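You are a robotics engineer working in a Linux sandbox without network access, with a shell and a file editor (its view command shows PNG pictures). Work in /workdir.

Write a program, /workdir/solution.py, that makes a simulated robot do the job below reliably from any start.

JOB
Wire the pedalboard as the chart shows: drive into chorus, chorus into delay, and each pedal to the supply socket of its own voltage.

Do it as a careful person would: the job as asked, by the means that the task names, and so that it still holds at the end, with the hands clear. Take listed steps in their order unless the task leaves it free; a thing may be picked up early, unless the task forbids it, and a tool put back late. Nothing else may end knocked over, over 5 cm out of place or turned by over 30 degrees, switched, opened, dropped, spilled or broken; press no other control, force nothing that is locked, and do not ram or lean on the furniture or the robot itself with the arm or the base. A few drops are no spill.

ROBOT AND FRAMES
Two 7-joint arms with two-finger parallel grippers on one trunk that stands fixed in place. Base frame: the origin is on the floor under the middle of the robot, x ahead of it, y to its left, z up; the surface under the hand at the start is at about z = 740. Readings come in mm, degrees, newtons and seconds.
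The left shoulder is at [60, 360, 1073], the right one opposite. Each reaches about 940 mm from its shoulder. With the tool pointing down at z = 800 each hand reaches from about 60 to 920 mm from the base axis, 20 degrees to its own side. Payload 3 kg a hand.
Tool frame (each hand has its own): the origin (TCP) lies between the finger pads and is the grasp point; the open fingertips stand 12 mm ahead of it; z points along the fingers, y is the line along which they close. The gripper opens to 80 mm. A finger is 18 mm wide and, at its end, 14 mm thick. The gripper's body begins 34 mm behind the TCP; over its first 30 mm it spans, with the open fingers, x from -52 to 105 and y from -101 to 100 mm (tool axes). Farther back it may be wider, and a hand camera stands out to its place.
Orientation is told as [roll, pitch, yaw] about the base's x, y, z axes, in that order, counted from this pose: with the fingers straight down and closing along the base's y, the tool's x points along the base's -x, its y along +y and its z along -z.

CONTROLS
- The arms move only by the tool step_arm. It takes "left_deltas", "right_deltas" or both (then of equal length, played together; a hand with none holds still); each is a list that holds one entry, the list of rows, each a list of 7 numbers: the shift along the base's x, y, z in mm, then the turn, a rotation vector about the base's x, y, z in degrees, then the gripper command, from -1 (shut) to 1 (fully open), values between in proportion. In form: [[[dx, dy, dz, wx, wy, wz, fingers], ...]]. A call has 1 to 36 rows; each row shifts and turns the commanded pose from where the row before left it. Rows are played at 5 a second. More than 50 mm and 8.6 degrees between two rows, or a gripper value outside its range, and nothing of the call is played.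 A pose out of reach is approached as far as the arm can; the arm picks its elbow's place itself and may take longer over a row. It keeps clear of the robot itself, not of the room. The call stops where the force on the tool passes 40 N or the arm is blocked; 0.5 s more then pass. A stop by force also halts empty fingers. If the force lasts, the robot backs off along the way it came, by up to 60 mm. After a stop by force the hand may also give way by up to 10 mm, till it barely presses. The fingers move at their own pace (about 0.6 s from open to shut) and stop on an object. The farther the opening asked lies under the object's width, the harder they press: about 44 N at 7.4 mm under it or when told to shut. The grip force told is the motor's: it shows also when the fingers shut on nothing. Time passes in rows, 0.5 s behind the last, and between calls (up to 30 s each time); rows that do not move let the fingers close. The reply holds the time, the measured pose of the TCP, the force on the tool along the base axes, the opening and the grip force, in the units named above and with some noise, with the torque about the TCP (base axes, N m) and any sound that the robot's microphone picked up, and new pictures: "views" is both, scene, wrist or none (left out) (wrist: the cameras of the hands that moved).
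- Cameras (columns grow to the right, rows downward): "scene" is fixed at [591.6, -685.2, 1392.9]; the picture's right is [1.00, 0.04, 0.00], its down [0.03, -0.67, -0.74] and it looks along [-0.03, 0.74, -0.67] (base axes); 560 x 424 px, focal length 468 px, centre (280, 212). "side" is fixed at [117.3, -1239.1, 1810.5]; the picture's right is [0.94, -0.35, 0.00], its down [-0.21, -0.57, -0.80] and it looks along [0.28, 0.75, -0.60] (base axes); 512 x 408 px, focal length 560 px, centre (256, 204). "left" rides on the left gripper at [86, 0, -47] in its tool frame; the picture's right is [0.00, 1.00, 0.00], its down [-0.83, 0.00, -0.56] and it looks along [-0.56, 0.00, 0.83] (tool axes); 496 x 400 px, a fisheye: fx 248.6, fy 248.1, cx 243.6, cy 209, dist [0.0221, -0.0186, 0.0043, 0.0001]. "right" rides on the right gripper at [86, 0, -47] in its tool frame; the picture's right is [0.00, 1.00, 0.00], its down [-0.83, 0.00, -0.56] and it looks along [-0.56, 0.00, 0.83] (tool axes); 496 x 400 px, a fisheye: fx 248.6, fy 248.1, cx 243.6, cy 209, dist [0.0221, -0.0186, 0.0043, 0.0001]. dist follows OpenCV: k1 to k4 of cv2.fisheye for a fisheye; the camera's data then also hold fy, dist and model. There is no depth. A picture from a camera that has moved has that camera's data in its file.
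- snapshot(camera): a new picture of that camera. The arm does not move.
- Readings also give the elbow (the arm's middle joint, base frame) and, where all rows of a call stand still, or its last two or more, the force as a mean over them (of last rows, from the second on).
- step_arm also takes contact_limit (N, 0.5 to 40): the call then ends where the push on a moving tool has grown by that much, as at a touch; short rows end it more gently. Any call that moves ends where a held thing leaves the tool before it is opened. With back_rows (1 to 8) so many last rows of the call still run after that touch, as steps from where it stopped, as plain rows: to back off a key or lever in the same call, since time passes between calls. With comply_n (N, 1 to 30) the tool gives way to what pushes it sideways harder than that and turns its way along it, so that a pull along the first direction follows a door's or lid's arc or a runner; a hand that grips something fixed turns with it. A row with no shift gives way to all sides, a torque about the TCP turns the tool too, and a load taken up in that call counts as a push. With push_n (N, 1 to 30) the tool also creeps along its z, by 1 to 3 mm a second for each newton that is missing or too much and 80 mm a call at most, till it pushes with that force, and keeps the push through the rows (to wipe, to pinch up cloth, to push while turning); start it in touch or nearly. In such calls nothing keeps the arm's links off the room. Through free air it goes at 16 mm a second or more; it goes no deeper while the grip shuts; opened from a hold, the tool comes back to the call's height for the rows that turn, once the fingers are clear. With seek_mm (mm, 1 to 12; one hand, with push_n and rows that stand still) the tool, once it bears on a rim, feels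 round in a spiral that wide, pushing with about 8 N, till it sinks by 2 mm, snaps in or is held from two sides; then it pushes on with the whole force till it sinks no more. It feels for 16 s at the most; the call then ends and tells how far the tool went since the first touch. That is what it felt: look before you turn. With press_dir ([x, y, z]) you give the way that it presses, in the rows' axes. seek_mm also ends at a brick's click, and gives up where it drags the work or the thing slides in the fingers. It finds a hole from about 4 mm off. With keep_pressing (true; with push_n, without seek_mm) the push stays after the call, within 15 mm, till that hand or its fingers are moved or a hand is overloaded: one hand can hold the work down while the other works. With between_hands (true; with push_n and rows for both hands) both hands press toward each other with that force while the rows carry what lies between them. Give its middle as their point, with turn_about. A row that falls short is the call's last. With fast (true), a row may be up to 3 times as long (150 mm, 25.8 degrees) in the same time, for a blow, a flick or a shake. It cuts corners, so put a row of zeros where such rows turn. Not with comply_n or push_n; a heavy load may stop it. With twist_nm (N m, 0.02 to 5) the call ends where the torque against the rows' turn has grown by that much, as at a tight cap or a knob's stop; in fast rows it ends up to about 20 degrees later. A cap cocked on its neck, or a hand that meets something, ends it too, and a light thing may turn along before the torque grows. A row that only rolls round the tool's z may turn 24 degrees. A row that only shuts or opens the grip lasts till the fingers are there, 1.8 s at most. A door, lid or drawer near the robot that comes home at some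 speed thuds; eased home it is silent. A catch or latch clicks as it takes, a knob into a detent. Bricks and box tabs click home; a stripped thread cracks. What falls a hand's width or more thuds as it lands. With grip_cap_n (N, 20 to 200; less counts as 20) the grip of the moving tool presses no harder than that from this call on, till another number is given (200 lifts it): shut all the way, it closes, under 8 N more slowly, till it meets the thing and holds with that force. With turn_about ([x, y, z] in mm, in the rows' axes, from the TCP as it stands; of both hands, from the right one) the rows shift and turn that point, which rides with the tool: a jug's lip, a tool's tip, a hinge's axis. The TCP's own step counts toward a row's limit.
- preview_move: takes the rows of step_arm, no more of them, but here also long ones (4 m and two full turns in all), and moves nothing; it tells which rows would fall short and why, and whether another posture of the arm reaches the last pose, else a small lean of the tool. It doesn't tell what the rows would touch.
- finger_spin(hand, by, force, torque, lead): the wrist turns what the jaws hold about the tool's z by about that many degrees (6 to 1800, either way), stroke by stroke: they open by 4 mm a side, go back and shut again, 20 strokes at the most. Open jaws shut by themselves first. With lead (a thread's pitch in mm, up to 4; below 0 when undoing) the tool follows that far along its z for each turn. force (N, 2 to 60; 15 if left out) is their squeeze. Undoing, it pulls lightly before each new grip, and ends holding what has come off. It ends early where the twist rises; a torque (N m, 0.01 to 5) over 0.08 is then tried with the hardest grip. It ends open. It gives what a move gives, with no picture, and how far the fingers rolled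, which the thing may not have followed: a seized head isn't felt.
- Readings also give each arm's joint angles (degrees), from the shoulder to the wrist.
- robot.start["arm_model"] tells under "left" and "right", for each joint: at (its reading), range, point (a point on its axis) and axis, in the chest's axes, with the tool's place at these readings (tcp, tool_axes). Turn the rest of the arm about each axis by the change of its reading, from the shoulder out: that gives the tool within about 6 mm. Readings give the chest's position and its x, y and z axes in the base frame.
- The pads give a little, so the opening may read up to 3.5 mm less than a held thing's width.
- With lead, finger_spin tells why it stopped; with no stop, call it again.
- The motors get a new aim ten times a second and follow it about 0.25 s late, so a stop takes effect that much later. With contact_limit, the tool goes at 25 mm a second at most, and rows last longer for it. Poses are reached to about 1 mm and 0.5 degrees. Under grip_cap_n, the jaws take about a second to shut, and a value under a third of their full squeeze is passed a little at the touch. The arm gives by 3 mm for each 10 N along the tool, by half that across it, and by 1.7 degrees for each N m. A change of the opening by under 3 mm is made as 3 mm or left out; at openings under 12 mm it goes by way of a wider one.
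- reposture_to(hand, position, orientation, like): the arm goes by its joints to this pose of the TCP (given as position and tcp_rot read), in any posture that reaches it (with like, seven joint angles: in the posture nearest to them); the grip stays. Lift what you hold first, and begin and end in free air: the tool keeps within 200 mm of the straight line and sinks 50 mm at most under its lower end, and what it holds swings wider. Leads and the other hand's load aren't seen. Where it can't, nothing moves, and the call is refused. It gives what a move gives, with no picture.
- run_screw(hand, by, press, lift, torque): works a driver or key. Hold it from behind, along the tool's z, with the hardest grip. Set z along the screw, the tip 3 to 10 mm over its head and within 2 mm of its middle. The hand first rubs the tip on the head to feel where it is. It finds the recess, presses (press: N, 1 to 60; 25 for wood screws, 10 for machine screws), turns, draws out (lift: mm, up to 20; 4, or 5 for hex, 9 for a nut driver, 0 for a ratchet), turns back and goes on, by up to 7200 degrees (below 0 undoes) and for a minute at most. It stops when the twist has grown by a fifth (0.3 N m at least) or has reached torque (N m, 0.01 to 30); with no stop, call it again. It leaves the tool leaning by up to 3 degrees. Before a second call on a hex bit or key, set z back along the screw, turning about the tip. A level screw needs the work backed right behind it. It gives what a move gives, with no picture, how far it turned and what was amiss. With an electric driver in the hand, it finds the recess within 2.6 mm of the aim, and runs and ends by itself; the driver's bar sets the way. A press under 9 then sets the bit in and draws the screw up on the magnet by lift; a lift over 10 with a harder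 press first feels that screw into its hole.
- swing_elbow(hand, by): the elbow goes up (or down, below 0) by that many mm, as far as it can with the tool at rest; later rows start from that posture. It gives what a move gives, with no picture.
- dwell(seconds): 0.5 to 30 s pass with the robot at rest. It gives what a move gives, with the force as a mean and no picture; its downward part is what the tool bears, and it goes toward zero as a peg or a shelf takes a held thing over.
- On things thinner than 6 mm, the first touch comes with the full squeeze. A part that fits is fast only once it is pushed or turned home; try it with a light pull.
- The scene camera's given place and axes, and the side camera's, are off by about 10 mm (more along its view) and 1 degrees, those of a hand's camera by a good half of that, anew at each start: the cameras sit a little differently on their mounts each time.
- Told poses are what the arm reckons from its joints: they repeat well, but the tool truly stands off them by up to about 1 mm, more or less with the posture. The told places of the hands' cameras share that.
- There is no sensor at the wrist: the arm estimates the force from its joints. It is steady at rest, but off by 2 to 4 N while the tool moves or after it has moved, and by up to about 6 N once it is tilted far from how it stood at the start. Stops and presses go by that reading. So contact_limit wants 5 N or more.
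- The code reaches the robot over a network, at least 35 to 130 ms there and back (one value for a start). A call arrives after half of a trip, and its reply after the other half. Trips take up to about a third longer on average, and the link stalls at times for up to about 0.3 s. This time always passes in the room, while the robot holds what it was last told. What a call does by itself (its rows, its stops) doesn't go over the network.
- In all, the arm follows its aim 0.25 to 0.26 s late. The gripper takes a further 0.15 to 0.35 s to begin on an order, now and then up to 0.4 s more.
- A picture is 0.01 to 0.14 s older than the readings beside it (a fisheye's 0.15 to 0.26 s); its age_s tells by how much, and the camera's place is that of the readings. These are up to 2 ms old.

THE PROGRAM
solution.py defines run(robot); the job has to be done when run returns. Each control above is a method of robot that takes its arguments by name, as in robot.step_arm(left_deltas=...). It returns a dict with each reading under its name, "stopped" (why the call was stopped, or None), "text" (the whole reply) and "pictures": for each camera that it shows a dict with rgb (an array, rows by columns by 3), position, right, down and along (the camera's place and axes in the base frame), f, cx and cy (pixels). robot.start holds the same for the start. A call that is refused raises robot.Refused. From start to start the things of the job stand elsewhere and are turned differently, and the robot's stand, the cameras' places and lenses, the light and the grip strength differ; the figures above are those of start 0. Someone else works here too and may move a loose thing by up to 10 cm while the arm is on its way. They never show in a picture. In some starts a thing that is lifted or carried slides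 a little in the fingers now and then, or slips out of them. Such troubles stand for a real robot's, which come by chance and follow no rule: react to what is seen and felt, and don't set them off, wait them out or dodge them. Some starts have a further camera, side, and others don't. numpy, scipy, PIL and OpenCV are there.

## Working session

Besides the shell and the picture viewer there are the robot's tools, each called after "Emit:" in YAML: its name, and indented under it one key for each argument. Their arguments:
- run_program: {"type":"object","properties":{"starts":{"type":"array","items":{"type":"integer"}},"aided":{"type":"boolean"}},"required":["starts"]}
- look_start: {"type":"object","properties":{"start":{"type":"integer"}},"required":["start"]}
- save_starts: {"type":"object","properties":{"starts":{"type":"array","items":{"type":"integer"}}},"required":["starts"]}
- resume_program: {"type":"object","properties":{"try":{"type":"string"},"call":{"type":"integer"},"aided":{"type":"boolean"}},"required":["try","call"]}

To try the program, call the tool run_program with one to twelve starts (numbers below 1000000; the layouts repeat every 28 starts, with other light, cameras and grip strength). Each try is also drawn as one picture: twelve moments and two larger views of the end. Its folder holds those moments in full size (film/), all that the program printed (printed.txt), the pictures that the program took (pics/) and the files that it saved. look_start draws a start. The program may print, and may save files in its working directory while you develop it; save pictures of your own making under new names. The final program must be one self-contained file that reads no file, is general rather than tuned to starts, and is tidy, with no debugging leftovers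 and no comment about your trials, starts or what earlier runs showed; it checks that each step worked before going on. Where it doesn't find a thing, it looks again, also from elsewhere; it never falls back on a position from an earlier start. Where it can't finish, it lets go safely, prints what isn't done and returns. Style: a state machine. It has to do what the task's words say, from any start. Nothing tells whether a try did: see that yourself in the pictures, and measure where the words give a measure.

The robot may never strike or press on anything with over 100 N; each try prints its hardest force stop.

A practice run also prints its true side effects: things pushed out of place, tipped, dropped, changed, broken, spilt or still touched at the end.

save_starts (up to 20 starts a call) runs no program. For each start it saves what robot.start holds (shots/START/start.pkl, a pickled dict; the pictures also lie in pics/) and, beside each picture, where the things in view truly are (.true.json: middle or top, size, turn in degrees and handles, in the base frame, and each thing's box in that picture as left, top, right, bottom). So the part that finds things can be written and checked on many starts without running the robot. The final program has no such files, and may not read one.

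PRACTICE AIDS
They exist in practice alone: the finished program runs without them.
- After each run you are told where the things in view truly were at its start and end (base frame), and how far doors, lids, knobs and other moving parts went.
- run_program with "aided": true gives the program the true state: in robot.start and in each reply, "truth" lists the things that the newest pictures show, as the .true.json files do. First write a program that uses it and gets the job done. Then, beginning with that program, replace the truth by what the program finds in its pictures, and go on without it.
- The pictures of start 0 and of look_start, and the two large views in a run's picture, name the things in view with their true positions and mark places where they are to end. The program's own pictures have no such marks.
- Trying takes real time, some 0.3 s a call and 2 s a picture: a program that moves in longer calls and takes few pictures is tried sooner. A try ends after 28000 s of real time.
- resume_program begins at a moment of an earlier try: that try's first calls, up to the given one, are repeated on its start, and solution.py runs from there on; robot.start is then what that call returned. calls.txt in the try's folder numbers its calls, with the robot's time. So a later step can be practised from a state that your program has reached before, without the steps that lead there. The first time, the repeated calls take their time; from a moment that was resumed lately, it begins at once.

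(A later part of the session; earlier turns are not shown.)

```bash
cd /workdir && cat src/c_table.py src/d_held.py src/e_rig.py
```

```text
# ---------------------------------------------------------------- the leads on the table

@dataclass(frozen=True)
class Kind:
    """The sizes of a kind of lead. A plug is a pin, a round body and a tapered relief, which the cable leaves."""
    name: str
    diameter: float
    pin: float
    cable: float
    gauge: float
    body: float = 27.0
    relief: float = 10.0

    @property
    def nose(self):
        return self.body / 2 + self.pin

    @property
    def heel(self):
        return self.body / 2 + self.relief


PATCH = Kind("patch", diameter=14.0, pin=30.0, cable=190.0, gauge=4.7)
POWER = Kind("power", diameter=11.0, pin=9.5, cable=450.0, gauge=3.7)
UNSEEN_LEAD = 45.0                     # the cost of leaving a lead unexplained, against the costs of traced cables


@dataclass(eq=False)
class Plug:
    """A plug as seen from above: the middle of its body and the heading of its pin."""
    kind: Kind
    centre: np.ndarray
    heading: float
    score: float

    def point(self, ahead):
        return self.centre + ahead * unit(self.heading)[:2]


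def outline(view, corners):
    """The convex outline in the picture of a box, given by its eight corners in binary order."""
    blend = np.linspace(0, 1, 5)[:, None]
    edges = [corners[a] + blend * (corners[a | bit] - corners[a]) for a in range(8) for bit in (1, 2, 4)]
    return cv2.convexHull(np.round(view.project(np.concatenate(edges))).astype(np.int32))


def open_sight(view, board):
    """The pixels that show neither the lens's rim, nor the own hand, nor the board."""
    rows, columns = view.rgb.shape[:2]
    mask = np.zeros((rows, columns), np.uint8)
    cv2.circle(mask, np.round(view.centre).astype(int), int(1.03 * view.focal[0]), 255, -1)
    mask[:2], mask[:, :2], mask[:, -2:], mask[-60:] = 0, 0, 0, 0
    half = view.opening / 2
    for side, (length, breadth, height) in itertools.product((-1, 1), FINGER_SHAPE):
        corners = lattice((-length - 2, length + 2), side * (half + np.add(breadth, (-3, 3))), np.add(height, (-2, 3)))
        cv2.fillConvexPoly(mask, outline(view, view.tcp + corners @ view.tool.T), 0)
    for outs, lefts, heights in board.solids():
        cuts = np.linspace(*lefts, 17)
        for piece in zip(cuts, cuts[1:]):
            corners = np.array([board.place(*corner) for corner in itertools.product(outs, piece, heights)])
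            if np.linalg.norm(corners.mean(axis=0)[:2] - view.position[:2]) < 500:
                cv2.fillConvexPoly(mask, outline(view, corners), 0)
    return mask


class Map:
    """A level plane seen from above, pieced together from views: how black and how red it is at each place."""

    def __init__(self, views, board, low, high, step, height):
        self.low, self.step = np.array(low, float), step
        shape = np.ceil((np.array(high) - low) / step).astype(int)
        self.rgb = np.zeros((*shape, 3), np.uint8)  #DEV
        self.black, self.red = np.zeros(shape, np.float32), np.zeros(shape, np.float32)
        nearest = np.full(shape, np.inf, np.float32)
        for view in views:
            first = np.clip((view.position[:2] - 400 - self.low) / step, 0, shape - 1).astype(int)
            last = np.clip((view.position[:2] + 400 - self.low) / step, first + 1, shape).astype(int)
            window = np.s_[first[0]:last[0], first[1]:last[1]]
            grid = plane_grid([*(self.low + first * step), TABLE_Z + height], [step, 0, 0], [0, step, 0],
                              *(last - first))
            layers = view.resample(grid, np.dstack([view.rgb, open_sight(view, board)]))
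            rgb, seen = layers[..., :3], layers[..., 3] > 250
            border = cv2.distanceTransform(seen.astype(np.uint8), cv2.DIST_L2, 3) * step
            distance = np.linalg.norm(grid[..., :2] - view.position[:2], axis=-1) + 25 * np.maximum(12 - border, 0)
            better = seen & (distance < nearest[window])
            self.rgb[window][better] = rgb[better]  #DEV
            for whole, part in zip((nearest, self.black, self.red), (distance, *self._classify(rgb, seen))):
                whole[window][better] = part[better]
        self.seen = np.isfinite(nearest).astype(np.float32)

    def _classify(self, rgb, seen):
        """Black is what is much darker than the table right around it, so that shadows don't count."""
        def disc(diameter):
            return cv2.getStructuringElement(cv2.MORPH_ELLIPSE, (int(diameter / self.step) | 1,) * 2)

        red, green, blue = (cv2.GaussianBlur(rgb[..., k].astype(np.float32), (0, 0), 0.6) for k in range(3))
        level = np.round(green).astype(np.uint8)
        ground = cv2.morphologyEx(cv2.medianBlur(level * seen, 3), cv2.MORPH_CLOSE, disc(27)).astype(np.float32)
        floor = cv2.erode(np.where(seen, level, 255).astype(np.uint8), disc(7))
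        black = np.clip(((ground - green) / np.maximum(ground - floor, 0.4 * ground + 3) - 0.35) / 0.45, 0, 1)
        redness = np.clip(((red - 2 * green + blue) / (red + 20) - 0.05) / 0.4, 0, 1)
        return black * (1 - np.minimum(2 * redness, 1)), redness

    def colour(self, kind):
        return self.red if kind is PATCH else self.black

    def sample(self, layer, points):
        index = (np.asarray(points)[..., :2] - self.low) / self.step
        return ndimage.map_coordinates(layer, np.moveaxis(index, -1, 0), order=1)

    def points(self, mask):
        return np.argwhere(mask) * self.step + self.low


def placed(shape, centres, headings):
    """The points of a flat shape for each pair of centre and heading."""
    angle = np.radians(np.asarray(headings, float))[..., None]
    x = shape[:, 0] * np.cos(angle) - shape[:, 1] * np.sin(angle)
    y = shape[:, 0] * np.sin(angle) + shape[:, 1] * np.cos(angle)
    return np.asarray(centres)[..., None, :2] + np.stack([x, y], axis=-1)


def plug_likeness(table, kind, centres, headings, margin):
    """How well a plug's outline fits at these places: its colour inside it, and something else around it."""
    half, radius = kind.body / 2, kind.diameter / 2
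    lengthwise = np.linspace(margin - half, half - margin, 6)
    parts = ((lattice(lengthwise, [margin - radius, 0, radius - margin]), 1.0),
             (lattice([-half - 3, -half - 7, -half - 12], [0]), 0.3),
             (lattice(lengthwise, [radius + margin + 0.5]), -0.25),
             (lattice(lengthwise, [-radius - margin - 0.5]), -0.25),
             (lattice([half + margin + 1, half + margin + 5, half + 14], [1.5 - radius, 0, radius - 1.5]), -0.4),
             (lattice([-half - 5, -half - 9], [-radius - 0.5, radius + 0.5]), -0.15))
    layer = table.colour(kind) + 0.4 * (1 - table.seen)
    return sum(weight * table.sample(layer, placed(shape, centres, headings)).mean(axis=-1)
               for shape, weight in parts) / 1.3


def polish_plug(table, plug, margin):
    """The plug moved to where its outline fits best."""
    centre, heading, score = plug.centre, plug.heading, plug.score
    for size in (1.5, 1.0, 0.6, 0.3):
        steps = np.array(list(itertools.product((-2, -1, 0, 1, 2), repeat=3))) * size
        centres, headings = placed(steps[:, :2], centre, heading), heading + 2.5 * steps[:, 2]
        scores = plug_likeness(table, plug.kind, centres, headings, margin)
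        weights = np.exp((scores - scores.max()) / 0.006)
        weights /= weights.sum()
        centre, heading, score = weights @ centres, weights @ headings, scores.max()
    return Plug(plug.kind, centre, wrap(heading), float(score))


def overlap(plug, other):
    x, y = placed((plug.centre - other.centre)[None], [0, 0], -other.heading)[0]
    return abs(x) < plug.kind.body and abs(y) < 0.7 * plug.kind.diameter


def find_plugs(table, kind, margin=2.0, least=0.55):
    """All that looks like a loose plug of this kind, the best first; a doubtful one is listed both ways round."""
    solid = (table.colour(kind) > 0.5).astype(np.uint8)
    depth = cv2.distanceTransform(solid, cv2.DIST_L2, 5) * table.step
    ridge = depth > cv2.dilate(depth, None) - table.step / 2
    seeds = table.points(ridge & (depth > 0.3 * kind.diameter))
    if not len(seeds):
        return []
    seeds = seeds[np.unique(np.round(seeds / 2.5), axis=0, return_index=True)[1]]
    headings = np.arange(0, 360, 10.0)
    scores = plug_likeness(table, kind, seeds[:, None], headings[None], margin)
    rough, plugs = [], []
    for seed, turn in zip(*np.unravel_index(np.argsort(-scores, axis=None), scores.shape)):
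        if scores[seed, turn] < least - 0.12 or len(rough) >= 30:
            break
        if all(np.linalg.norm(seeds[seed] - other.centre) > 12 or abs(wrap(headings[turn] - other.heading)) > 90
               for other in rough):
            rough.append(Plug(kind, seeds[seed], headings[turn], 0.0))
    for plug in sorted((polish_plug(table, plug, margin) for plug in rough), key=lambda plug: -plug.score):
        rivals = [other for other in plugs if overlap(plug, other)]
        if plug.score > least and all(abs(wrap(plug.heading - other.heading)) > 90 and other.score < plug.score + 0.2
                                      for other in rivals):
            plugs.append(plug)
    return plugs[:20]


class Trace:
    """All likely courses of the cable that leaves a plug, grown step by step along its colour."""
    STEP = 6.0
    TURNS = np.array([0, -3, 3, -7, 7, -12, 12, -19, 19], float)

    def __init__(self, table, miss, plug, beam=350):
        points, angles, costs = plug.point(-plug.kind.heel)[None], np.array([plug.heading + 180]), np.zeros(1)
        self.layers = [(points, angles, costs, None)]
        for _ in range(int(plug.kind.cable / self.STEP) + 5):
            parents = np.repeat(np.arange(len(costs)), len(self.TURNS))
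            turns = np.tile(self.TURNS, len(costs))
            angles = angles[parents] + turns
            strides = self.STEP * np.stack([np.cos(np.radians(angles)), np.sin(np.radians(angles))], axis=1)
            points = points[parents] + strides
            costs = (costs[parents] + (turns / 22) ** 2 + 0.5 * table.sample(miss, points)
                     + 0.5 * table.sample(miss, points - strides / 2))
            order = np.argsort(costs)
            cells = np.round(np.column_stack([points / 2.5, angles % 360 / 8])[order]).astype(np.int64)
            keep = order[np.sort(np.unique(cells @ [1 << 30, 1 << 10, 1], return_index=True)[1])[:beam]]
            points, angles, costs = points[keep], angles[keep], costs[keep]
            self.layers.append((points, angles, costs, parents[keep]))
            if costs[0] > 0.7 * UNSEEN_LEAD:
                break

    def best(self, closing_cost):
        """The cheapest course, where closing_cost(length, points, headings) is added for ending there."""
        totals = [costs + closing_cost(k * self.STEP, points, angles)
                  for k, (points, angles, costs, _) in enumerate(self.layers)]
        last = int(np.argmin([total.min() for total in totals]))
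        index, course = int(totals[last].argmin()), []
        for points, _, _, parents in self.layers[last::-1]:
            course.append(points[index])
            index = None if parents is None else parents[index]
        return float(totals[last].min()), np.array(course[::-1])

    def to_plug(self, plug):
        """Cost and course if the cable ends in this loose plug."""
        def closing(length, points, angles):
            gap = placed(points - plug.point(-plug.kind.heel), [0, 0], -plug.heading)
            return ((gap[:, 1] / 4) ** 2 + (np.maximum(np.abs(gap[:, 0]) - self.STEP, 0) / 4) ** 2
                    + (wrap(angles - plug.heading) / 35) ** 2 + ((length - gap[:, 0] - plug.kind.cable) / 9) ** 2)
        return self.best(closing)

    def to_socket(self, kind, heel):
        """Cost and course if the cable rises to a seated plug's heel; that raised part isn't traced."""
        def closing(length, points, angles):
            rest, gap = kind.cable - length, heel[:2] - points
            distance, bearing = np.linalg.norm(gap, axis=1), np.degrees(np.arctan2(gap[:, 1], gap[:, 0]))
            return (((distance - 0.85 * rest) / 18) ** 2 + (wrap(angles - bearing) / 50) ** 2
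                    + (0.02 * rest if 70 <= rest <= 110 else 1e3))
        return self.best(closing)

    def to_nowhere(self, kind):
        """Cost and course if the cable's other end isn't seen."""
        return self.best(lambda length, *_: 0.3 * abs(kind.cable - length))


def miss_costs(table, kind):
    """What it costs a traced cable to pass each place: nothing on the middle of its colour, little where hidden."""
    own = cv2.GaussianBlur(table.colour(kind), (0, 0), 1.0 / table.step)
    other = table.colour(POWER if kind is PATCH else PATCH)
    cover = np.maximum(cv2.dilate(1 - table.seen, None, iterations=2), 0.9 * cv2.dilate(other, None))
    return np.minimum(1.6 * np.clip(1 - own / 0.8, 0, 1), 1.6 - 1.25 * cover).astype(np.float32)



def sort_out(table, kind, free_leads, tether=None, suspicion=lambda plug: 0.0):
    """Tells which loose plugs are real and which of them belongs to the lead that hangs from the heel `tether`.

    Returns the plugs of the leads that are loose at both ends, the tethered plug or None, and by how much that
    choice of it beats the next best. `suspicion` is an extra cost of taking a plug for the tethered one.
    """
    plugs, miss = find_plugs(table, kind), miss_costs(table, kind)
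    traces = {plug: Trace(table, miss, plug) for plug in plugs}
    doubt = {plug: 30 * max(0.9 - plug.score, 0) for plug in plugs}
    leads = {(plug,): doubt[plug] + traces[plug].to_nowhere(kind)[0] + 14 for plug in plugs}
    for a, b in itertools.combinations(plugs, 2):
        if np.linalg.norm(a.centre - b.centre) < kind.cable + 2 * kind.heel + 25 and not overlap(a, b):
            leads[a, b] = doubt[a] + doubt[b] + min(traces[a].to_plug(b)[0], traces[b].to_plug(a)[0])
    leads = sorted(((cost, ends) for ends, cost in leads.items() if cost < UNSEEN_LEAD), key=lambda lead: lead[0])

    def cheapest(count, options, taken):
        best = (count * UNSEEN_LEAD, ())
        for number, (cost, ends) in enumerate(options if count else ()):
            if not any(overlap(end, other) for end in ends for other in taken):
                rest, others = cheapest(count - 1, options[number + 1:], taken + ends)
                best = min(best, (cost + rest, ends + others), key=lambda entry: entry[0])
        return best

    cost, free = cheapest(free_leads, leads, ())
    choices = [(cost + UNSEEN_LEAD, free, None)]
    for plug in plugs if tether is not None else ():
        own = doubt[plug] + traces[plug].to_socket(kind, tether)[0] + suspicion(plug)
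        if own < 2 * UNSEEN_LEAD:
            cost, free = cheapest(free_leads, leads, (plug,))
            choices.append((own + cost, free, plug))
    choices.sort(key=lambda choice: choice[0])
    LOG.sorted = (plugs, leads, choices, traces)  #DEV
    _, free, tethered = choices[0]
    rivals = [cost for cost, _, plug in choices[1:] if not (plug and tethered and overlap(plug, tethered))]
    return list(free), tethered, min(rivals, default=np.inf) - choices[0][0]


RIM_GAP, RIM_RADIUS = 26.4, 7.0


def held_patch_plug(view):
    """How a patch plug sits in the fingers, from the two red rims of its body; None if they aren't seen.

    Returns the body's middle in the tool's axes and the angle by which the pin points up.
    """
    red, green, blue = (view.rgb[..., k].astype(np.float32) for k in range(3))
    redness = np.sqrt(np.clip(red - 2 * green + blue, 15, None))
    rear, front = np.radians(np.linspace(-50, 10, 7)), np.radians(np.linspace(45, 90, 6))
    around = np.concatenate([rear, np.pi - rear, front, np.pi - front])
    lengthwise = np.repeat([RIM_GAP / 2, -RIM_GAP / 2], [2 * len(rear), 2 * len(front)])

    def contrast(image, trials, width):
        tilt = np.radians(trials[:, 3:])
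        total = 0.0
        for radius, sign in ((RIM_RADIUS - width, 1), (RIM_RADIUS + width, -1)):
            down = -radius * np.sin(around)
            local = np.stack(np.broadcast_arrays(lengthwise * np.cos(tilt) - down * np.sin(tilt), radius * np.cos(around),
                                                 lengthwise * np.sin(tilt) + down * np.cos(tilt)), axis=-1)
            pixels = view.project(view.tcp + (local + trials[:, None, :3]) @ view.tool.T)
            total += sign * ndimage.map_coordinates(image, [pixels[..., 1], pixels[..., 0]], order=1)
        return total.mean(axis=1)

    trials = np.array(list(itertools.product(np.arange(-10, 8.1), (-1, 0, 1), np.arange(1, 12.1), range(-24, 25, 3))))
    best = trials[contrast(cv2.GaussianBlur(redness, (0, 0), 2.0), trials, 1.2).argmax()]
    smooth = cv2.GaussianBlur(redness, (0, 0), 0.9)
    fit = minimize(lambda x: -contrast(smooth, x[None], 0.5)[0], best, method="Nelder-Mead",
                   options={"initial_simplex": best + np.vstack([np.zeros(4), np.diag([1, 0.5, 1, 2])])})
    LOG.fit = fit.fun  #DEV
    return (fit.x[:3], fit.x[3]) if -fit.fun > 1.5 else None


# ---------------------------------------------------------------- the arms

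WRIST_BACK, WRIST_ASIDE = 207.0, 88.0      # the wrist's centre, from the TCP: along the tool and across it
ARM_STRETCH = (235.0, 712.0)               # from the shoulder to the wrist's centre


def pose(position, yaw=0.0, pitch=0.0, roll=0.0):
    """A tool pose as six numbers. The yaw isn't wrapped, so it also tells which way round the wrist stands."""
    return np.array([*position, roll, pitch, yaw], float)


def camera_pose(position, yaw=0.0, pitch=0.0, roll=0.0):
    """The tool pose that puts the hand's camera at this position."""
    return pose(np.asarray(position, float) - tool_axes(roll, pitch, yaw) @ CAMERA_IN_TOOL, yaw, pitch, roll)


def shifted(start, shift):
    return start + np.concatenate([shift, np.zeros(3)])


def at_height(start, z):
    return shifted(start, (z - start[2]) * UP)


class Rig:
    """Moves the two arms through poses and takes their pictures."""

    def __init__(self, robot):
        self.robot = robot
        self.reading = robot.start
        self.mounts = {hand: np.zeros(6) for hand in HANDS}
        self.aim = {hand: pose(self.reading[hand + "_position"], *self.reading[hand + "_tcp_rot"][::-1])
                    for hand in HANDS}
        self.opening = {hand: 80.0 for hand in HANDS}
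        self.sounds = ""
        model = robot.start["arm_model"]
        self.shoulder = {hand: np.add(self.reading["chest position"], model[hand]["point"][0]) for hand in HANDS}
        self.wrist_range = {hand: model[hand]["range"][-1] for hand in HANDS}

    def pose(self, hand):
        roll, pitch, yaw = self.reading[hand + "_tcp_rot"]
        return pose(self.reading[hand + "_position"], self.aim[hand][5] + wrap(yaw - self.aim[hand][5]), pitch, roll)

    def width(self, hand):
        return self.reading[hand + "_width"]

    def heard(self, sound):
        """Whether this sound was heard since it was last asked for."""
        found, self.sounds = sound in self.sounds, self.sounds.replace(sound, "")
        return found

    def _posture(self, hand, target):
        """How far the arm is stretched at this pose, and in which direction."""
        approach = tool_axes(*target[3:])[:, 2]
        wrist = target[:3] - WRIST_BACK * approach - self.shoulder[hand]
        across = wrist - approach * (wrist @ approach)
        return (np.linalg.norm(wrist - WRIST_ASIDE * across / np.linalg.norm(across)),
                math.degrees(math.atan2(wrist[1], wrist[0])))

    def yaw_range(self, hand, target):
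        bearing = self._posture(hand, target)[1]
        return bearing + self.wrist_range[hand][0] - 8, bearing + self.wrist_range[hand][1] + 8

    def strain(self, hand, *targets):
        """A cost that grows near the arm's limits and is infinite beyond them."""
        total = 0.0
        for target in targets:
            stretch, (low, high) = self._posture(hand, target)[0], self.yaw_range(hand, target)
            spare_turn = min(target[5] - low, high - target[5])
            if spare_turn < -1e-6 or not ARM_STRETCH[0] < stretch < ARM_STRETCH[1]:
                return np.inf
            total += max(stretch - ARM_STRETCH[1] + 35, 0) / 7 + max(20 - spare_turn, 0) / 10
        return total

    def _rows(self, hand, poses):
        rows = []
        for before, after in zip(poses, poses[1:]):
            turn = Rotation.from_matrix(tool_axes(*after[3:]) @ tool_axes(*before[3:]).T).as_rotvec(degrees=True)
            rows.append([float(x) for x in (*(after[:3] - before[:3]), *turn, self.opening[hand] / 40.0 - 1.0)])
        return rows

    def _trace(self, hand, waypoints, stride, turn):
        """Poses one row apart along straight lines through the waypoints."""
        poses = [self.aim[hand]]
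        for target in waypoints:
            change = target - poses[-1]
            count = math.ceil(max(np.linalg.norm(change[:3]) / stride, np.linalg.norm(change[3:]) / turn, 1e-6))
            poses += list(np.linspace(poses[-1], target, count + 1)[1:])
        return poses

    def move(self, paths, stride=45.0, rest=1, **options):
        """Takes each named hand through its waypoints, then rests some rows. Returns why it stopped early, or None."""
        traces = {hand: self._trace(hand, waypoints, stride, 8.0) for hand, waypoints in paths.items()}
        length = max(len(trace) for trace in traces.values()) + rest
        traces = {hand: trace + trace[-1:] * (length - len(trace)) for hand, trace in traces.items()}
        for first in range(0, length - 1, 36):
            pieces = {hand: trace[first:first + 37] for hand, trace in traces.items()}
            deltas = {hand + "_deltas": [self._rows(hand, piece)] for hand, piece in pieces.items()}
            self.reading = self.robot.step_arm(**deltas, views="none", **options)
            self.sounds += " " + str(self.reading.get("heard") or "")
            stopped = self.reading["stopped"]
            for hand, piece in pieces.items():
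                gaps = [np.linalg.norm(step[:3] - self.reading[hand + "_position"])
                        + abs(wrap(step[5] - self.reading[hand + "_tcp_rot"][2])) for step in piece]
                if not options and gaps[-1] > 12:
                    stopped = stopped or "the arm fell short"
                self.aim[hand] = piece[-1]
                if stopped or "push_n" in options:
                    self.aim[hand] = piece[int(np.argmin(gaps))]
                    self.aim[hand] = self.pose(hand)
            LOG.move(self, paths, options, stopped)  #DEV
            if stopped:
                return stopped
        return None

    def travel(self, paths, stride=45.0, rest=1):
        """A move through free air."""
        stopped = self.move(paths, stride, rest)
        if stopped:
            raise Trouble(stopped)

    def set_fingers(self, hand, opening):
        self.opening[hand] = opening
        self.move({hand: []}, rest=5)

    def reaches(self, hand, waypoints):
        """Whether the arm can follow these waypoints from where it stands."""
        rows = self._rows(hand, self._trace(hand, waypoints, 1000.0, 120.0))
        try:
            reply = self.robot.preview_move(**{hand + "_deltas": [rows]})
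        except self.robot.Refused:
            return False
        LOG.note("preview", text=reply["text"], hand=hand, waypoints=waypoints)  #DEV
        return "fall short" not in reply["text"]

    def view(self, hand, reply):
        return View(hand, reply["pictures"][hand], self.mounts[hand], self.pose(hand), self.width(hand))

    def look(self, hand):
        view = self.view(hand, self.robot.snapshot(camera=hand))
        LOG.look(self, view)  #DEV
        return view

    def look_from(self, poses):
        """Takes the hands to these poses, lets them settle and returns their pictures."""
        self.travel({hand: [target] for hand, target in poses.items()}, rest=4)
        return [self.look(hand) for hand in poses]
```

```bash
cd /workdir && cat src/f_survey.py src/g_plan.py src/z_dev.py
```

```text
# ---------------------------------------------------------------- finding the board

# Camera stands for the calibration, about a socket: (distance in front, height above, yaw, pitch, roll).
CALIBRATION_STANDS = ((140, 135, 0, 0, 0), (135, 135, 42, 0, 0), (135, 135, -42, 0, 0), (105, 165, 0, 25, 0),
                      (135, 140, 0, 5, 22), (135, 140, 0, 5, -22), (165, 110, 0, -15, 0), (125, 92, 0, 0, 0))


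def search_pedals(rig):
    """Rough places of the pedals, from the first pictures or else from other viewpoints."""
    views = [rig.view(hand, rig.robot.start) for hand in HANDS]
    for x, y in ((560, 200), (480, 330), (640, 200)):
        places = spot_pedals(views)
        if places:
            return places
        views = rig.look_from({hand: pose([x, SIDE[hand] * y, 1060]) for hand in HANDS})
    return spot_pedals(views)


def first_board(rig, pedals):
    """A first estimate of the board from the rows of sockets, and the views that gave it."""
    ends = sorted(pedals.values(), key=lambda place: place[1])
    middle = np.mean(ends, axis=0)
    along = unit(90)
    views, places = [], {box: [] for box in BOXES}
    for shift, back in ((-55, 190), (55, 190), (-150, 160), (0, 150)):
        views += rig.look_from({hand: camera_pose(middle + [-back, shift + SIDE[hand] * 165, back])
                                for hand in HANDS})
        for view in views[-2:]:
            for box, trio in find_socket_rows(find_holes(view, middle, along), along).items():
                place = locate_row(view, trio)
                if abs(place[2] - middle[2]) < 30 and abs(place[0] - middle[0]) < 70:
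                    places[box].append((np.linalg.norm(place - view.position), place))
        if all(places.values()):
            nearest = {box: min(places[box], key=lambda entry: entry[0])[1] for box in BOXES}
            origin = np.mean(list(nearest.values()), axis=0)
            origin[2] = middle[2]
            line = np.array(list(nearest.values()))
            yaw = -math.degrees(math.atan(np.polyfit(line[:, 1], line[:, 0], 1)[0]))
            return Board(origin, yaw, {box: (nearest[box] - origin) @ unit(yaw + 90) for box in BOXES}), views
    return None, views


def calibration_views(rig, board):
    """Pictures of the outer boxes from many sides, and a close one of the inner boxes."""
    order = sorted(BOXES, key=board.offsets.get)
    outer, inner = {"left": order[3], "right": order[0]}, {"left": order[2], "right": order[1]}
    views = []
    for out, height, yaw, pitch, roll in CALIBRATION_STANDS:
        stand = -out * unit(board.yaw + yaw) + height * UP - 1.5 * roll * board.along
        views += rig.look_from({hand: camera_pose(board.socket(outer[hand], 1) - SIDE[hand] * 15 * board.along + stand,
                                                  board.yaw + yaw, pitch, roll) for hand in HANDS})
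    for hand in HANDS:
        aims = {other: board.socket(outer[other], 1) + SIDE[other] * 50 * board.along for other in HANDS}
        aims[hand] = board.socket(inner[hand], 1) + SIDE[hand] * 25 * board.along
        rig.move({other: [camera_pose(aims[other] - 140 * board.inward + 110 * UP, board.yaw)] for other in HANDS},
                 rest=4)
        views.append(rig.look(hand))
    return views


def calibrate(views, board, mounts):
    """The board and the camera mounts that explain these views, with the errors of the sightings."""
    sightings = []
    for view in views:
        rows = find_socket_rows(find_holes(view, board.origin, board.along), board.along)
        for box, trio in rows.items():
            if np.linalg.norm(locate_row(view, trio) - board.socket(box, 1)) < 45:
                sightings += [(view, box, index, hole[0]) for index, hole in enumerate(trio)]
    if len(sightings) < 36:
        raise Trouble("too few sockets were seen")
    board, mounts, _ = adjust(sightings, board, mounts)
    sightings = []
    for view in views:
        view.set_mount(mounts[view.hand])
        holes = find_holes(view, board.origin, board.along)
        for box, index in itertools.product(BOXES, range(3)):
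            socket = board.socket(box, index)
            if np.linalg.norm(socket - view.position) < 260:
                sightings += [(view, box, index, hole[0]) for hole in holes
                              if hole[2] == box and np.linalg.norm(hole[1] - socket) < 3.0]
    if any(sum(view.hand == hand for view, *_ in sightings) < 18 for hand in HANDS):
        raise Trouble("the sightings of the sockets don't agree")
    return adjust(sightings, board, mounts)



# ---------------------------------------------------------------- choosing a grasp and a way

BODY_GRIP = -2.5                       # where a plug is held to be plugged in, from the middle of its body
CARRY_Z = TABLE_Z + 82.0               # the fingers pass over seated plugs
CLEAR_Z = TABLE_Z + 100.0              # the whole hand passes over the knobs
OPEN_GROUND = 150.0                    # from this far out the hand may turn freely at any height
RELAYING_COST = 22.0                   # of an extra move, against the costs of awkward grasps and postures


def hand_points(opening):
    """Points all over the lower parts of the hand, in tool axes."""
    def fill(*ranges):
        return lattice(*(np.linspace(a, b, math.ceil(abs(b - a) / 11) + 1) for a, b in ranges))

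    fingers = [fill((-length, length), side * (opening / 2 + np.array(breadth)), height)
               for side in (-1, 1) for length, breadth, height in FINGER_SHAPE]
    return np.concatenate(fingers + [fill(x, y, (z[1] - 22, z[1])) for x, y, z in HAND_SHAPE])


@dataclass
class Grasp:
    """A way to take a plug: how far toward its tip, how far off its heading, and with what lean of the hand."""
    plug: Plug
    ahead: float = BODY_GRIP
    skew: float = 0.0
    pitch: float = 0.0

    @property
    def direct(self):
        """Whether the plug can go into a socket as it is held."""
        return self.ahead == BODY_GRIP and abs(self.skew) <= 12 and -10 <= self.pitch <= 0

    @property
    def thickness(self):
        return self.plug.kind.diameter if self.ahead < self.plug.kind.body / 2 + 9 else 6.0

    @property
    def opening(self):
        skew = math.radians(abs(self.skew))
        return (self.thickness + 11) / math.cos(skew) + 18 * math.tan(skew)

    def pose(self, near_yaw=0.0):
        """The pose with the fingertips on the table, wound the way that is nearest to `near_yaw`."""
        lean = math.radians(abs(self.pitch))
        z = TABLE_Z + FINGERTIP * math.cos(lean) + 9 * math.sin(lean)
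        yaw = near_yaw + wrap(self.plug.heading + self.skew - near_yaw)
        return pose([*self.plug.point(self.ahead), z], yaw, self.pitch)

    def awkwardness(self):
        return abs(self.pitch) / 7 + abs(self.skew) / 6 + abs(self.ahead - BODY_GRIP) / 5


def clutter(table, kind, centres, headings, spread=26.0):
    """The share of the ground beside a plug, where the fingers come down, that other things cover."""
    sides = np.linspace(kind.diameter / 2 + 3, spread, 10)
    points = placed(lattice(np.linspace(-10, 10, 7), np.concatenate([sides, -sides])), centres, headings)
    return np.maximum(table.sample(table.black, points), table.sample(table.red, points)).mean(axis=-1)


@dataclass
class Plan:
    """Which hand takes which plug, the way it then goes, and the socket at its end, if it isn't only laid elsewhere."""
    cost: float
    hand: str
    grasp: Grasp
    yaw: float
    way: list
    socket: tuple = None
    landing: np.ndarray = None


class Planner:
    """Finds the next move for one link, given the table as last seen and the sockets that are taken."""

    def __init__(self, rig, board, table, link, seated, setbacks):
        self.rig, self.board, self.table, self.setbacks = rig, board, table, setbacks
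        self.kind, *self.sockets = link
        self.anchor = next((socket for socket in self.sockets if socket in seated), None)
        low, high = board.span()
        self.solids = board.solids() + [((-400, -145), (low - 40, high + 40), (TABLE_Z, TABLE_Z + 300))]
        for socket in seated:
            left = self.left(socket)
            self.solids.append(((0, 40), (left - 7, left + 7), (TABLE_Z, TABLE_Z + SOCKET_HEIGHT + 5)))
        self.layings = {}

    def left(self, socket):
        return float(self.board.coordinates(self.board.socket(*socket))[1])

    def other(self, socket):
        return self.sockets[1 - self.sockets.index(socket)]

    def side(self, first):
        """1 if the link's other socket lies to the left of this one, else -1."""
        return math.copysign(1, self.left(self.other(first)) - self.left(first))

    def clearance(self, target, opening):
        points = target[:3] + hand_points(opening) @ tool_axes(*target[3:]).T
        out, left = self.board.coordinates(points)
        points = np.column_stack([out, left, points[:, 2]])
        bounds = np.array(self.solids)
        gaps = np.maximum(bounds[:, None, :, 0] - points, points - bounds[:, None, :, 1])
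        gaps[..., 2] = points[:, 2] - bounds[:, None, 2, 1]
        return float(np.linalg.norm(np.maximum(gaps, 0), axis=-1).min())

    def grasp_cost(self, grasp):
        target = grasp.pose()
        clearance = self.clearance(target, grasp.opening)
        if clearance < 5:
            return np.inf
        covered = clutter(self.table, self.kind, target[:2], grasp.plug.heading, grasp.opening / 2 + 15)
        setbacks = sum(np.linalg.norm(place - target[:2]) < 14 for place in self.setbacks)
        return grasp.awkwardness() + max(14 - clearance, 0) + 45 * covered + 12 * setbacks

    def front(self, socket, pitch):
        """The pose at carrying height from which a held plug is lowered in front of its socket."""
        return pose(self.board.place(self.kind.nose + 14, self.left(socket), CARRY_Z), self.board.yaw, pitch)

    def socket_strain(self, hand, socket, pitch):
        """A patch plug may lie tipped, which the hand makes up for by leaning."""
        home = self.board.place(self.kind.body / 2, self.left(socket), TABLE_Z + SOCKET_HEIGHT + 8)
        return self.rig.strain(hand, pose(home, self.board.yaw, pitch + (7 if self.kind is PATCH else 0)))

    def course(self, socket, turn, length):
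        """Place and heading of a cable `length` from its seated plug, if it bends by `turn` to the left of the board."""
        steps = (np.arange(40) + 0.5) * length / 40
        headings = self.board.yaw + 180 - turn * np.minimum(steps / min(0.6 * self.kind.cable, 260), 1)
        start = self.board.place(self.kind.body + self.kind.relief, self.left(socket), TABLE_Z)
        return start + sum(map(unit, headings)) * length / 40, headings[-1]

    def second_yaw(self, first, heading):
        """The winding of the wrist from which the lead's second plug swings round to its socket without a loop."""
        middle = self.board.yaw + 135 * self.side(first)
        return middle + wrap(heading - middle)

    def second_way(self, first, start):
        """From above the lead's second plug round to the front of its socket, with slack in the cable."""
        side, way = self.side(first), []
        if side * (start[5] - self.board.yaw) > 120:
            radius = 0.9 * self.kind.cable / (math.pi / 2)
            place = self.board.place(max(37 + radius, OPEN_GROUND), self.left(first) + side * (radius + 15), CARRY_Z)
            way.append(pose(place, self.board.yaw + 90 * side, start[4]))
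        return way + [self.front(self.other(first), start[4])]

    def second_cost(self, first, hand, grasp):
        target = grasp.pose(self.second_yaw(first, grasp.plug.heading))
        return (self.socket_strain(hand, self.other(first), grasp.pitch)
                + self.rig.strain(hand, target, *self.second_way(first, target)[:-1]))

    def laying(self, hand, socket, pitch):
        """The best way to hoist a lead by one plug and lay it out toward this socket: cost, way, other plug's place."""
        if (hand, socket, pitch) in self.layings:
            return self.layings[hand, socket, pitch]
        kind, best = self.kind, (np.inf, None, None)
        for turn in self.side(socket) * np.array([15, 30, 45, 60, 75, 90]):
            landing, heading = self.course(socket, turn, kind.cable + kind.heel)
            out, left = self.board.coordinates(landing)
            if not OPEN_GROUND + 15 < out < 360 or abs(left - self.board.middle()) > 350:
                continue
            way = []
            for share in np.linspace(1, 0.2, 5):
                place, along = self.course(socket, turn, share * (kind.cable - 65))
                height = CARRY_Z + (kind.cable + kind.nose - 35) * share ** 1.3
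                target = pose(place + (height - TABLE_Z) * UP, along - 180, pitch)
                target[5] = np.clip(target[5], *np.add(self.rig.yaw_range(hand, target), (20, -20)))
                way.append(target)
            second = min(self.second_cost(socket, other, Grasp(Plug(kind, landing[:2], heading + error, 1), pitch=lean))
                         + abs(lean) / 7 for other in HANDS for lean in (0, -10)
                         for error in [12 * self.side(socket) * SIDE[other] * (SIDE[other] == self.side(socket))])
            cost = (self.rig.strain(hand, *way) / 3 + self.socket_strain(hand, socket, pitch) + min(second, 25)
                    + 25 * clutter(self.table, kind, landing[:2], heading, 40) + max(230 - out, 0) / 30)
            if cost < best[0]:
                best = (cost, way + [self.front(socket, pitch)], landing[:2])
        self.layings[hand, socket, pitch] = best
        return best

    def insertions(self, grasp):
        """The plans that take a plug to a socket with this grasp, costed without the grasp itself."""
        for hand in HANDS:
            if self.anchor:
                target = grasp.pose(self.second_yaw(self.anchor, grasp.plug.heading))
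                yield Plan(self.second_cost(self.anchor, hand, grasp), hand, grasp, target[5],
                           self.second_way(self.anchor, target), self.other(self.anchor))
                continue
            target = grasp.pose(np.mean(self.rig.yaw_range(hand, grasp.pose())))
            for socket in self.sockets:
                cost, way, landing = self.laying(hand, socket, grasp.pitch)
                yield Plan(cost + self.rig.strain(hand, target), hand, grasp, target[5], way, socket, landing)

    def resting_place(self, hand, grasp, start):
        """The pose at which to lay a held plug down, clear of other things and handy for its socket, or None."""
        board, kind = self.board, self.kind
        spots = lattice(np.arange(OPEN_GROUND, 340, 20), board.middle() + np.arange(-340, 341, 20), range(-100, 101, 25))
        centres = board.origin[:2] - spots[:, :1] * board.inward[:2] + spots[:, 1:2] * board.along[:2]
        headings, shifts = start[5] + spots[:, 2], centres - start[:2]
        distances = np.linalg.norm(shifts, axis=1)
        costs = (distances / 60 + np.abs(spots[:, 2]) / 25 + np.maximum(-shifts @ unit(start[5])[:2], 0) / 60
                 + 60 * clutter(self.table, kind, centres, headings, 36) + 20 * (distances < 45))
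        if self.anchor:
            out, aside = spots[:, 0] - kind.body - kind.relief, spots[:, 1] - self.left(self.anchor)
            natural = board.yaw + 180 - 1.6 * np.degrees(np.arctan2(aside, out))
            costs += np.abs(wrap(headings - natural)) / 8 + np.abs(np.hypot(out, aside) / kind.cable - 0.9) * 15
            costs[np.hypot(out, aside) > kind.cable] = np.inf
        for number in np.argsort(costs)[:400]:
            laid = Plug(kind, centres[number], wrap(headings[number]), 1.0)
            target = Grasp(laid, grasp.ahead, 0.0, grasp.pitch).pose(headings[number])
            if (np.isfinite(costs[number]) and self.rig.strain(hand, target) < 4
                    and any(plan.cost < 30 for lean in (0, -10) for plan in self.insertions(Grasp(laid, pitch=lean)))):
                return target
        return None

    def plans(self, plugs):
        """Plans for these plugs, the best first: straight into a socket, or else to a better place on the table."""
        options = []
        for plug in plugs:
            nearness = np.clip(self.board.coordinates(plug.centre)[0], 0, 300) / 100
            doubt = 30 * max(0.9 - plug.score, 0)
            for ahead, skew, pitch in itertools.product((BODY_GRIP, 6, 13, 26, 36), (0, -12, 12, -25, 25),
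                                                        (0, -10, -20, 15, 30, 42)):
                if ahead > self.kind.nose - 7:
                    continue
                grasp = Grasp(plug, ahead, skew, pitch)
                least = grasp.awkwardness() + nearness + doubt
                if grasp.direct:
                    options += [(least + plan.cost, plan) for plan in self.insertions(grasp)]
                for hand in HANDS:
                    target = grasp.pose(np.mean(self.rig.yaw_range(hand, grasp.pose())))
                    plan = Plan(RELAYING_COST + self.rig.strain(hand, target), hand, grasp, target[5], [])
                    options.append((least + plan.cost, plan))
        ready = []
        for least, plan in sorted(options, key=lambda option: option[0]) + [(np.inf, None)]:
            ready.sort(key=lambda entry: -entry.cost)
            while ready and ready[-1].cost <= least:
                best = ready.pop()
                if best.socket is None:
                    target = self.resting_place(best.hand, best.grasp, best.grasp.pose(best.yaw))
                    best.way = None if target is None else [at_height(target, CARRY_Z), target]
                if best.way:
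                    yield best
            if not np.isfinite(least):
                return
            plan.cost = least + self.grasp_cost(plan.grasp) - plan.grasp.awkwardness()
            if np.isfinite(plan.cost):
                ready.append(plan)

    def withdrawal(self, start):
        """Up a little and straight away from the board, so that the cable comes out from under its edge."""
        out = self.board.coordinates(start[:3])[0]
        if out >= OPEN_GROUND - 20:
            return [at_height(start, CARRY_Z)]
        raised = at_height(start, max(start[2], TABLE_Z + 55))
        return [raised, at_height(shifted(raised, (out - OPEN_GROUND + 20) * self.board.inward), CARRY_Z)]


import pickle, time
np.set_printoptions(suppress=True,precision=1,linewidth=200)
class _Log:
    def __init__(s): s.tag=''; s.f=None; s.t0=time.time(); s.truth=None; s.time=0; s.txt=None; s.calls=0
    def _w(s,item):
        if s.f is None: s.f=open('log.pkl','wb')
        pickle.dump(item,s.f); s.f.flush()
    def say(s,name,**kw):
        if s.txt is None: s.txt=open('log.txt','w')
        f=lambda v: '%.1f'%v if isinstance(v,float) else '('+' '.join(map(f,v))+')' if isinstance(v,(tuple,list)) else str(v)
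        s.txt.write('%3d %4.0f %s %s\n'%(s.calls,s.time,name,' '.join(k+'='+f(v) for k,v in kw.items()))); s.txt.flush()
    def move(s,rig,paths,options,stopped=None):
        r=rig.reading; s.time=r['time_s']
        s._w(dict(kind='move',tag=s.tag,call=s.calls,paths=paths,options=options,stopped=stopped,reading={k:v for k,v in r.items() if k not in('pictures',)}))
        if r.get('heard') and s.tag!='insert': s.say('HEARD',tag=s.tag,what=r['heard'])
        if stopped and not options: s.say('STOP',tag=s.tag,why=stopped[:150])
    def look(s,rig,view):
        s._w(dict(kind='look',tag=s.tag,call=s.calls,hand=view.hand,picture=view.picture,mount=rig.mounts[view.hand].copy(),pose=rig.pose(view.hand),width=rig.width(view.hand),time=rig.reading['time_s'],truth=s.truth))
    def note(s,name,**kw): s._w(dict(kind='note',name=name,tag=s.tag,call=s.calls,**kw))
    def P(s,p): return '%.0f,%.0f@%.0f:%.2f'%(*p.centre,p.heading,p.score)
    def survey(s,job,link,free,plugs):
        ch=s.sorted[2]
        s.note('survey',link=(link[0].name,*link[1:]),seated=set(job.seated),free=free,untouched=[(p.centre,p.heading) for p in job.untouched],expected=job.expected,setbacks=list(job.setbacks))
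        s.say('survey',link=link[0].name,plugs=[s.P(p) for p in plugs],costs=[float(c[0]) for c in ch[:3]],exp=job.expected)
    def plan(s,job):
        p=job.plan; g=p.grasp
        s.say('PLAN',hand=p.hand,plug=s.P(g.plug),g=(g.ahead,g.skew,g.pitch),yaw=float(p.yaw),to=p.socket or p.way[-1],cost=float(p.cost))
    def close(s,job,found):
        s.note('close',plug=(job.plan.grasp.plug.kind.name,job.plan.grasp.plug.centre,job.plan.grasp.plug.heading))
        s.say('close',found=[s.P(p) for p in found])
    def end(s): s.say('end',real=time.time()-s.t0,cpu=time.process_time())
    def wrap(s,robot):
        class P:
            def __getattr__(_,n):
                f=getattr(robot,n)
                if n not in('snapshot','step_arm','preview_move'): return f
                def g(**k):
                    s.calls+=1; r=f(**k)
                    if n=='snapshot': s.truth=r.get('truth')
                    return r
                return g
        return P()
LOG=_Log()
```

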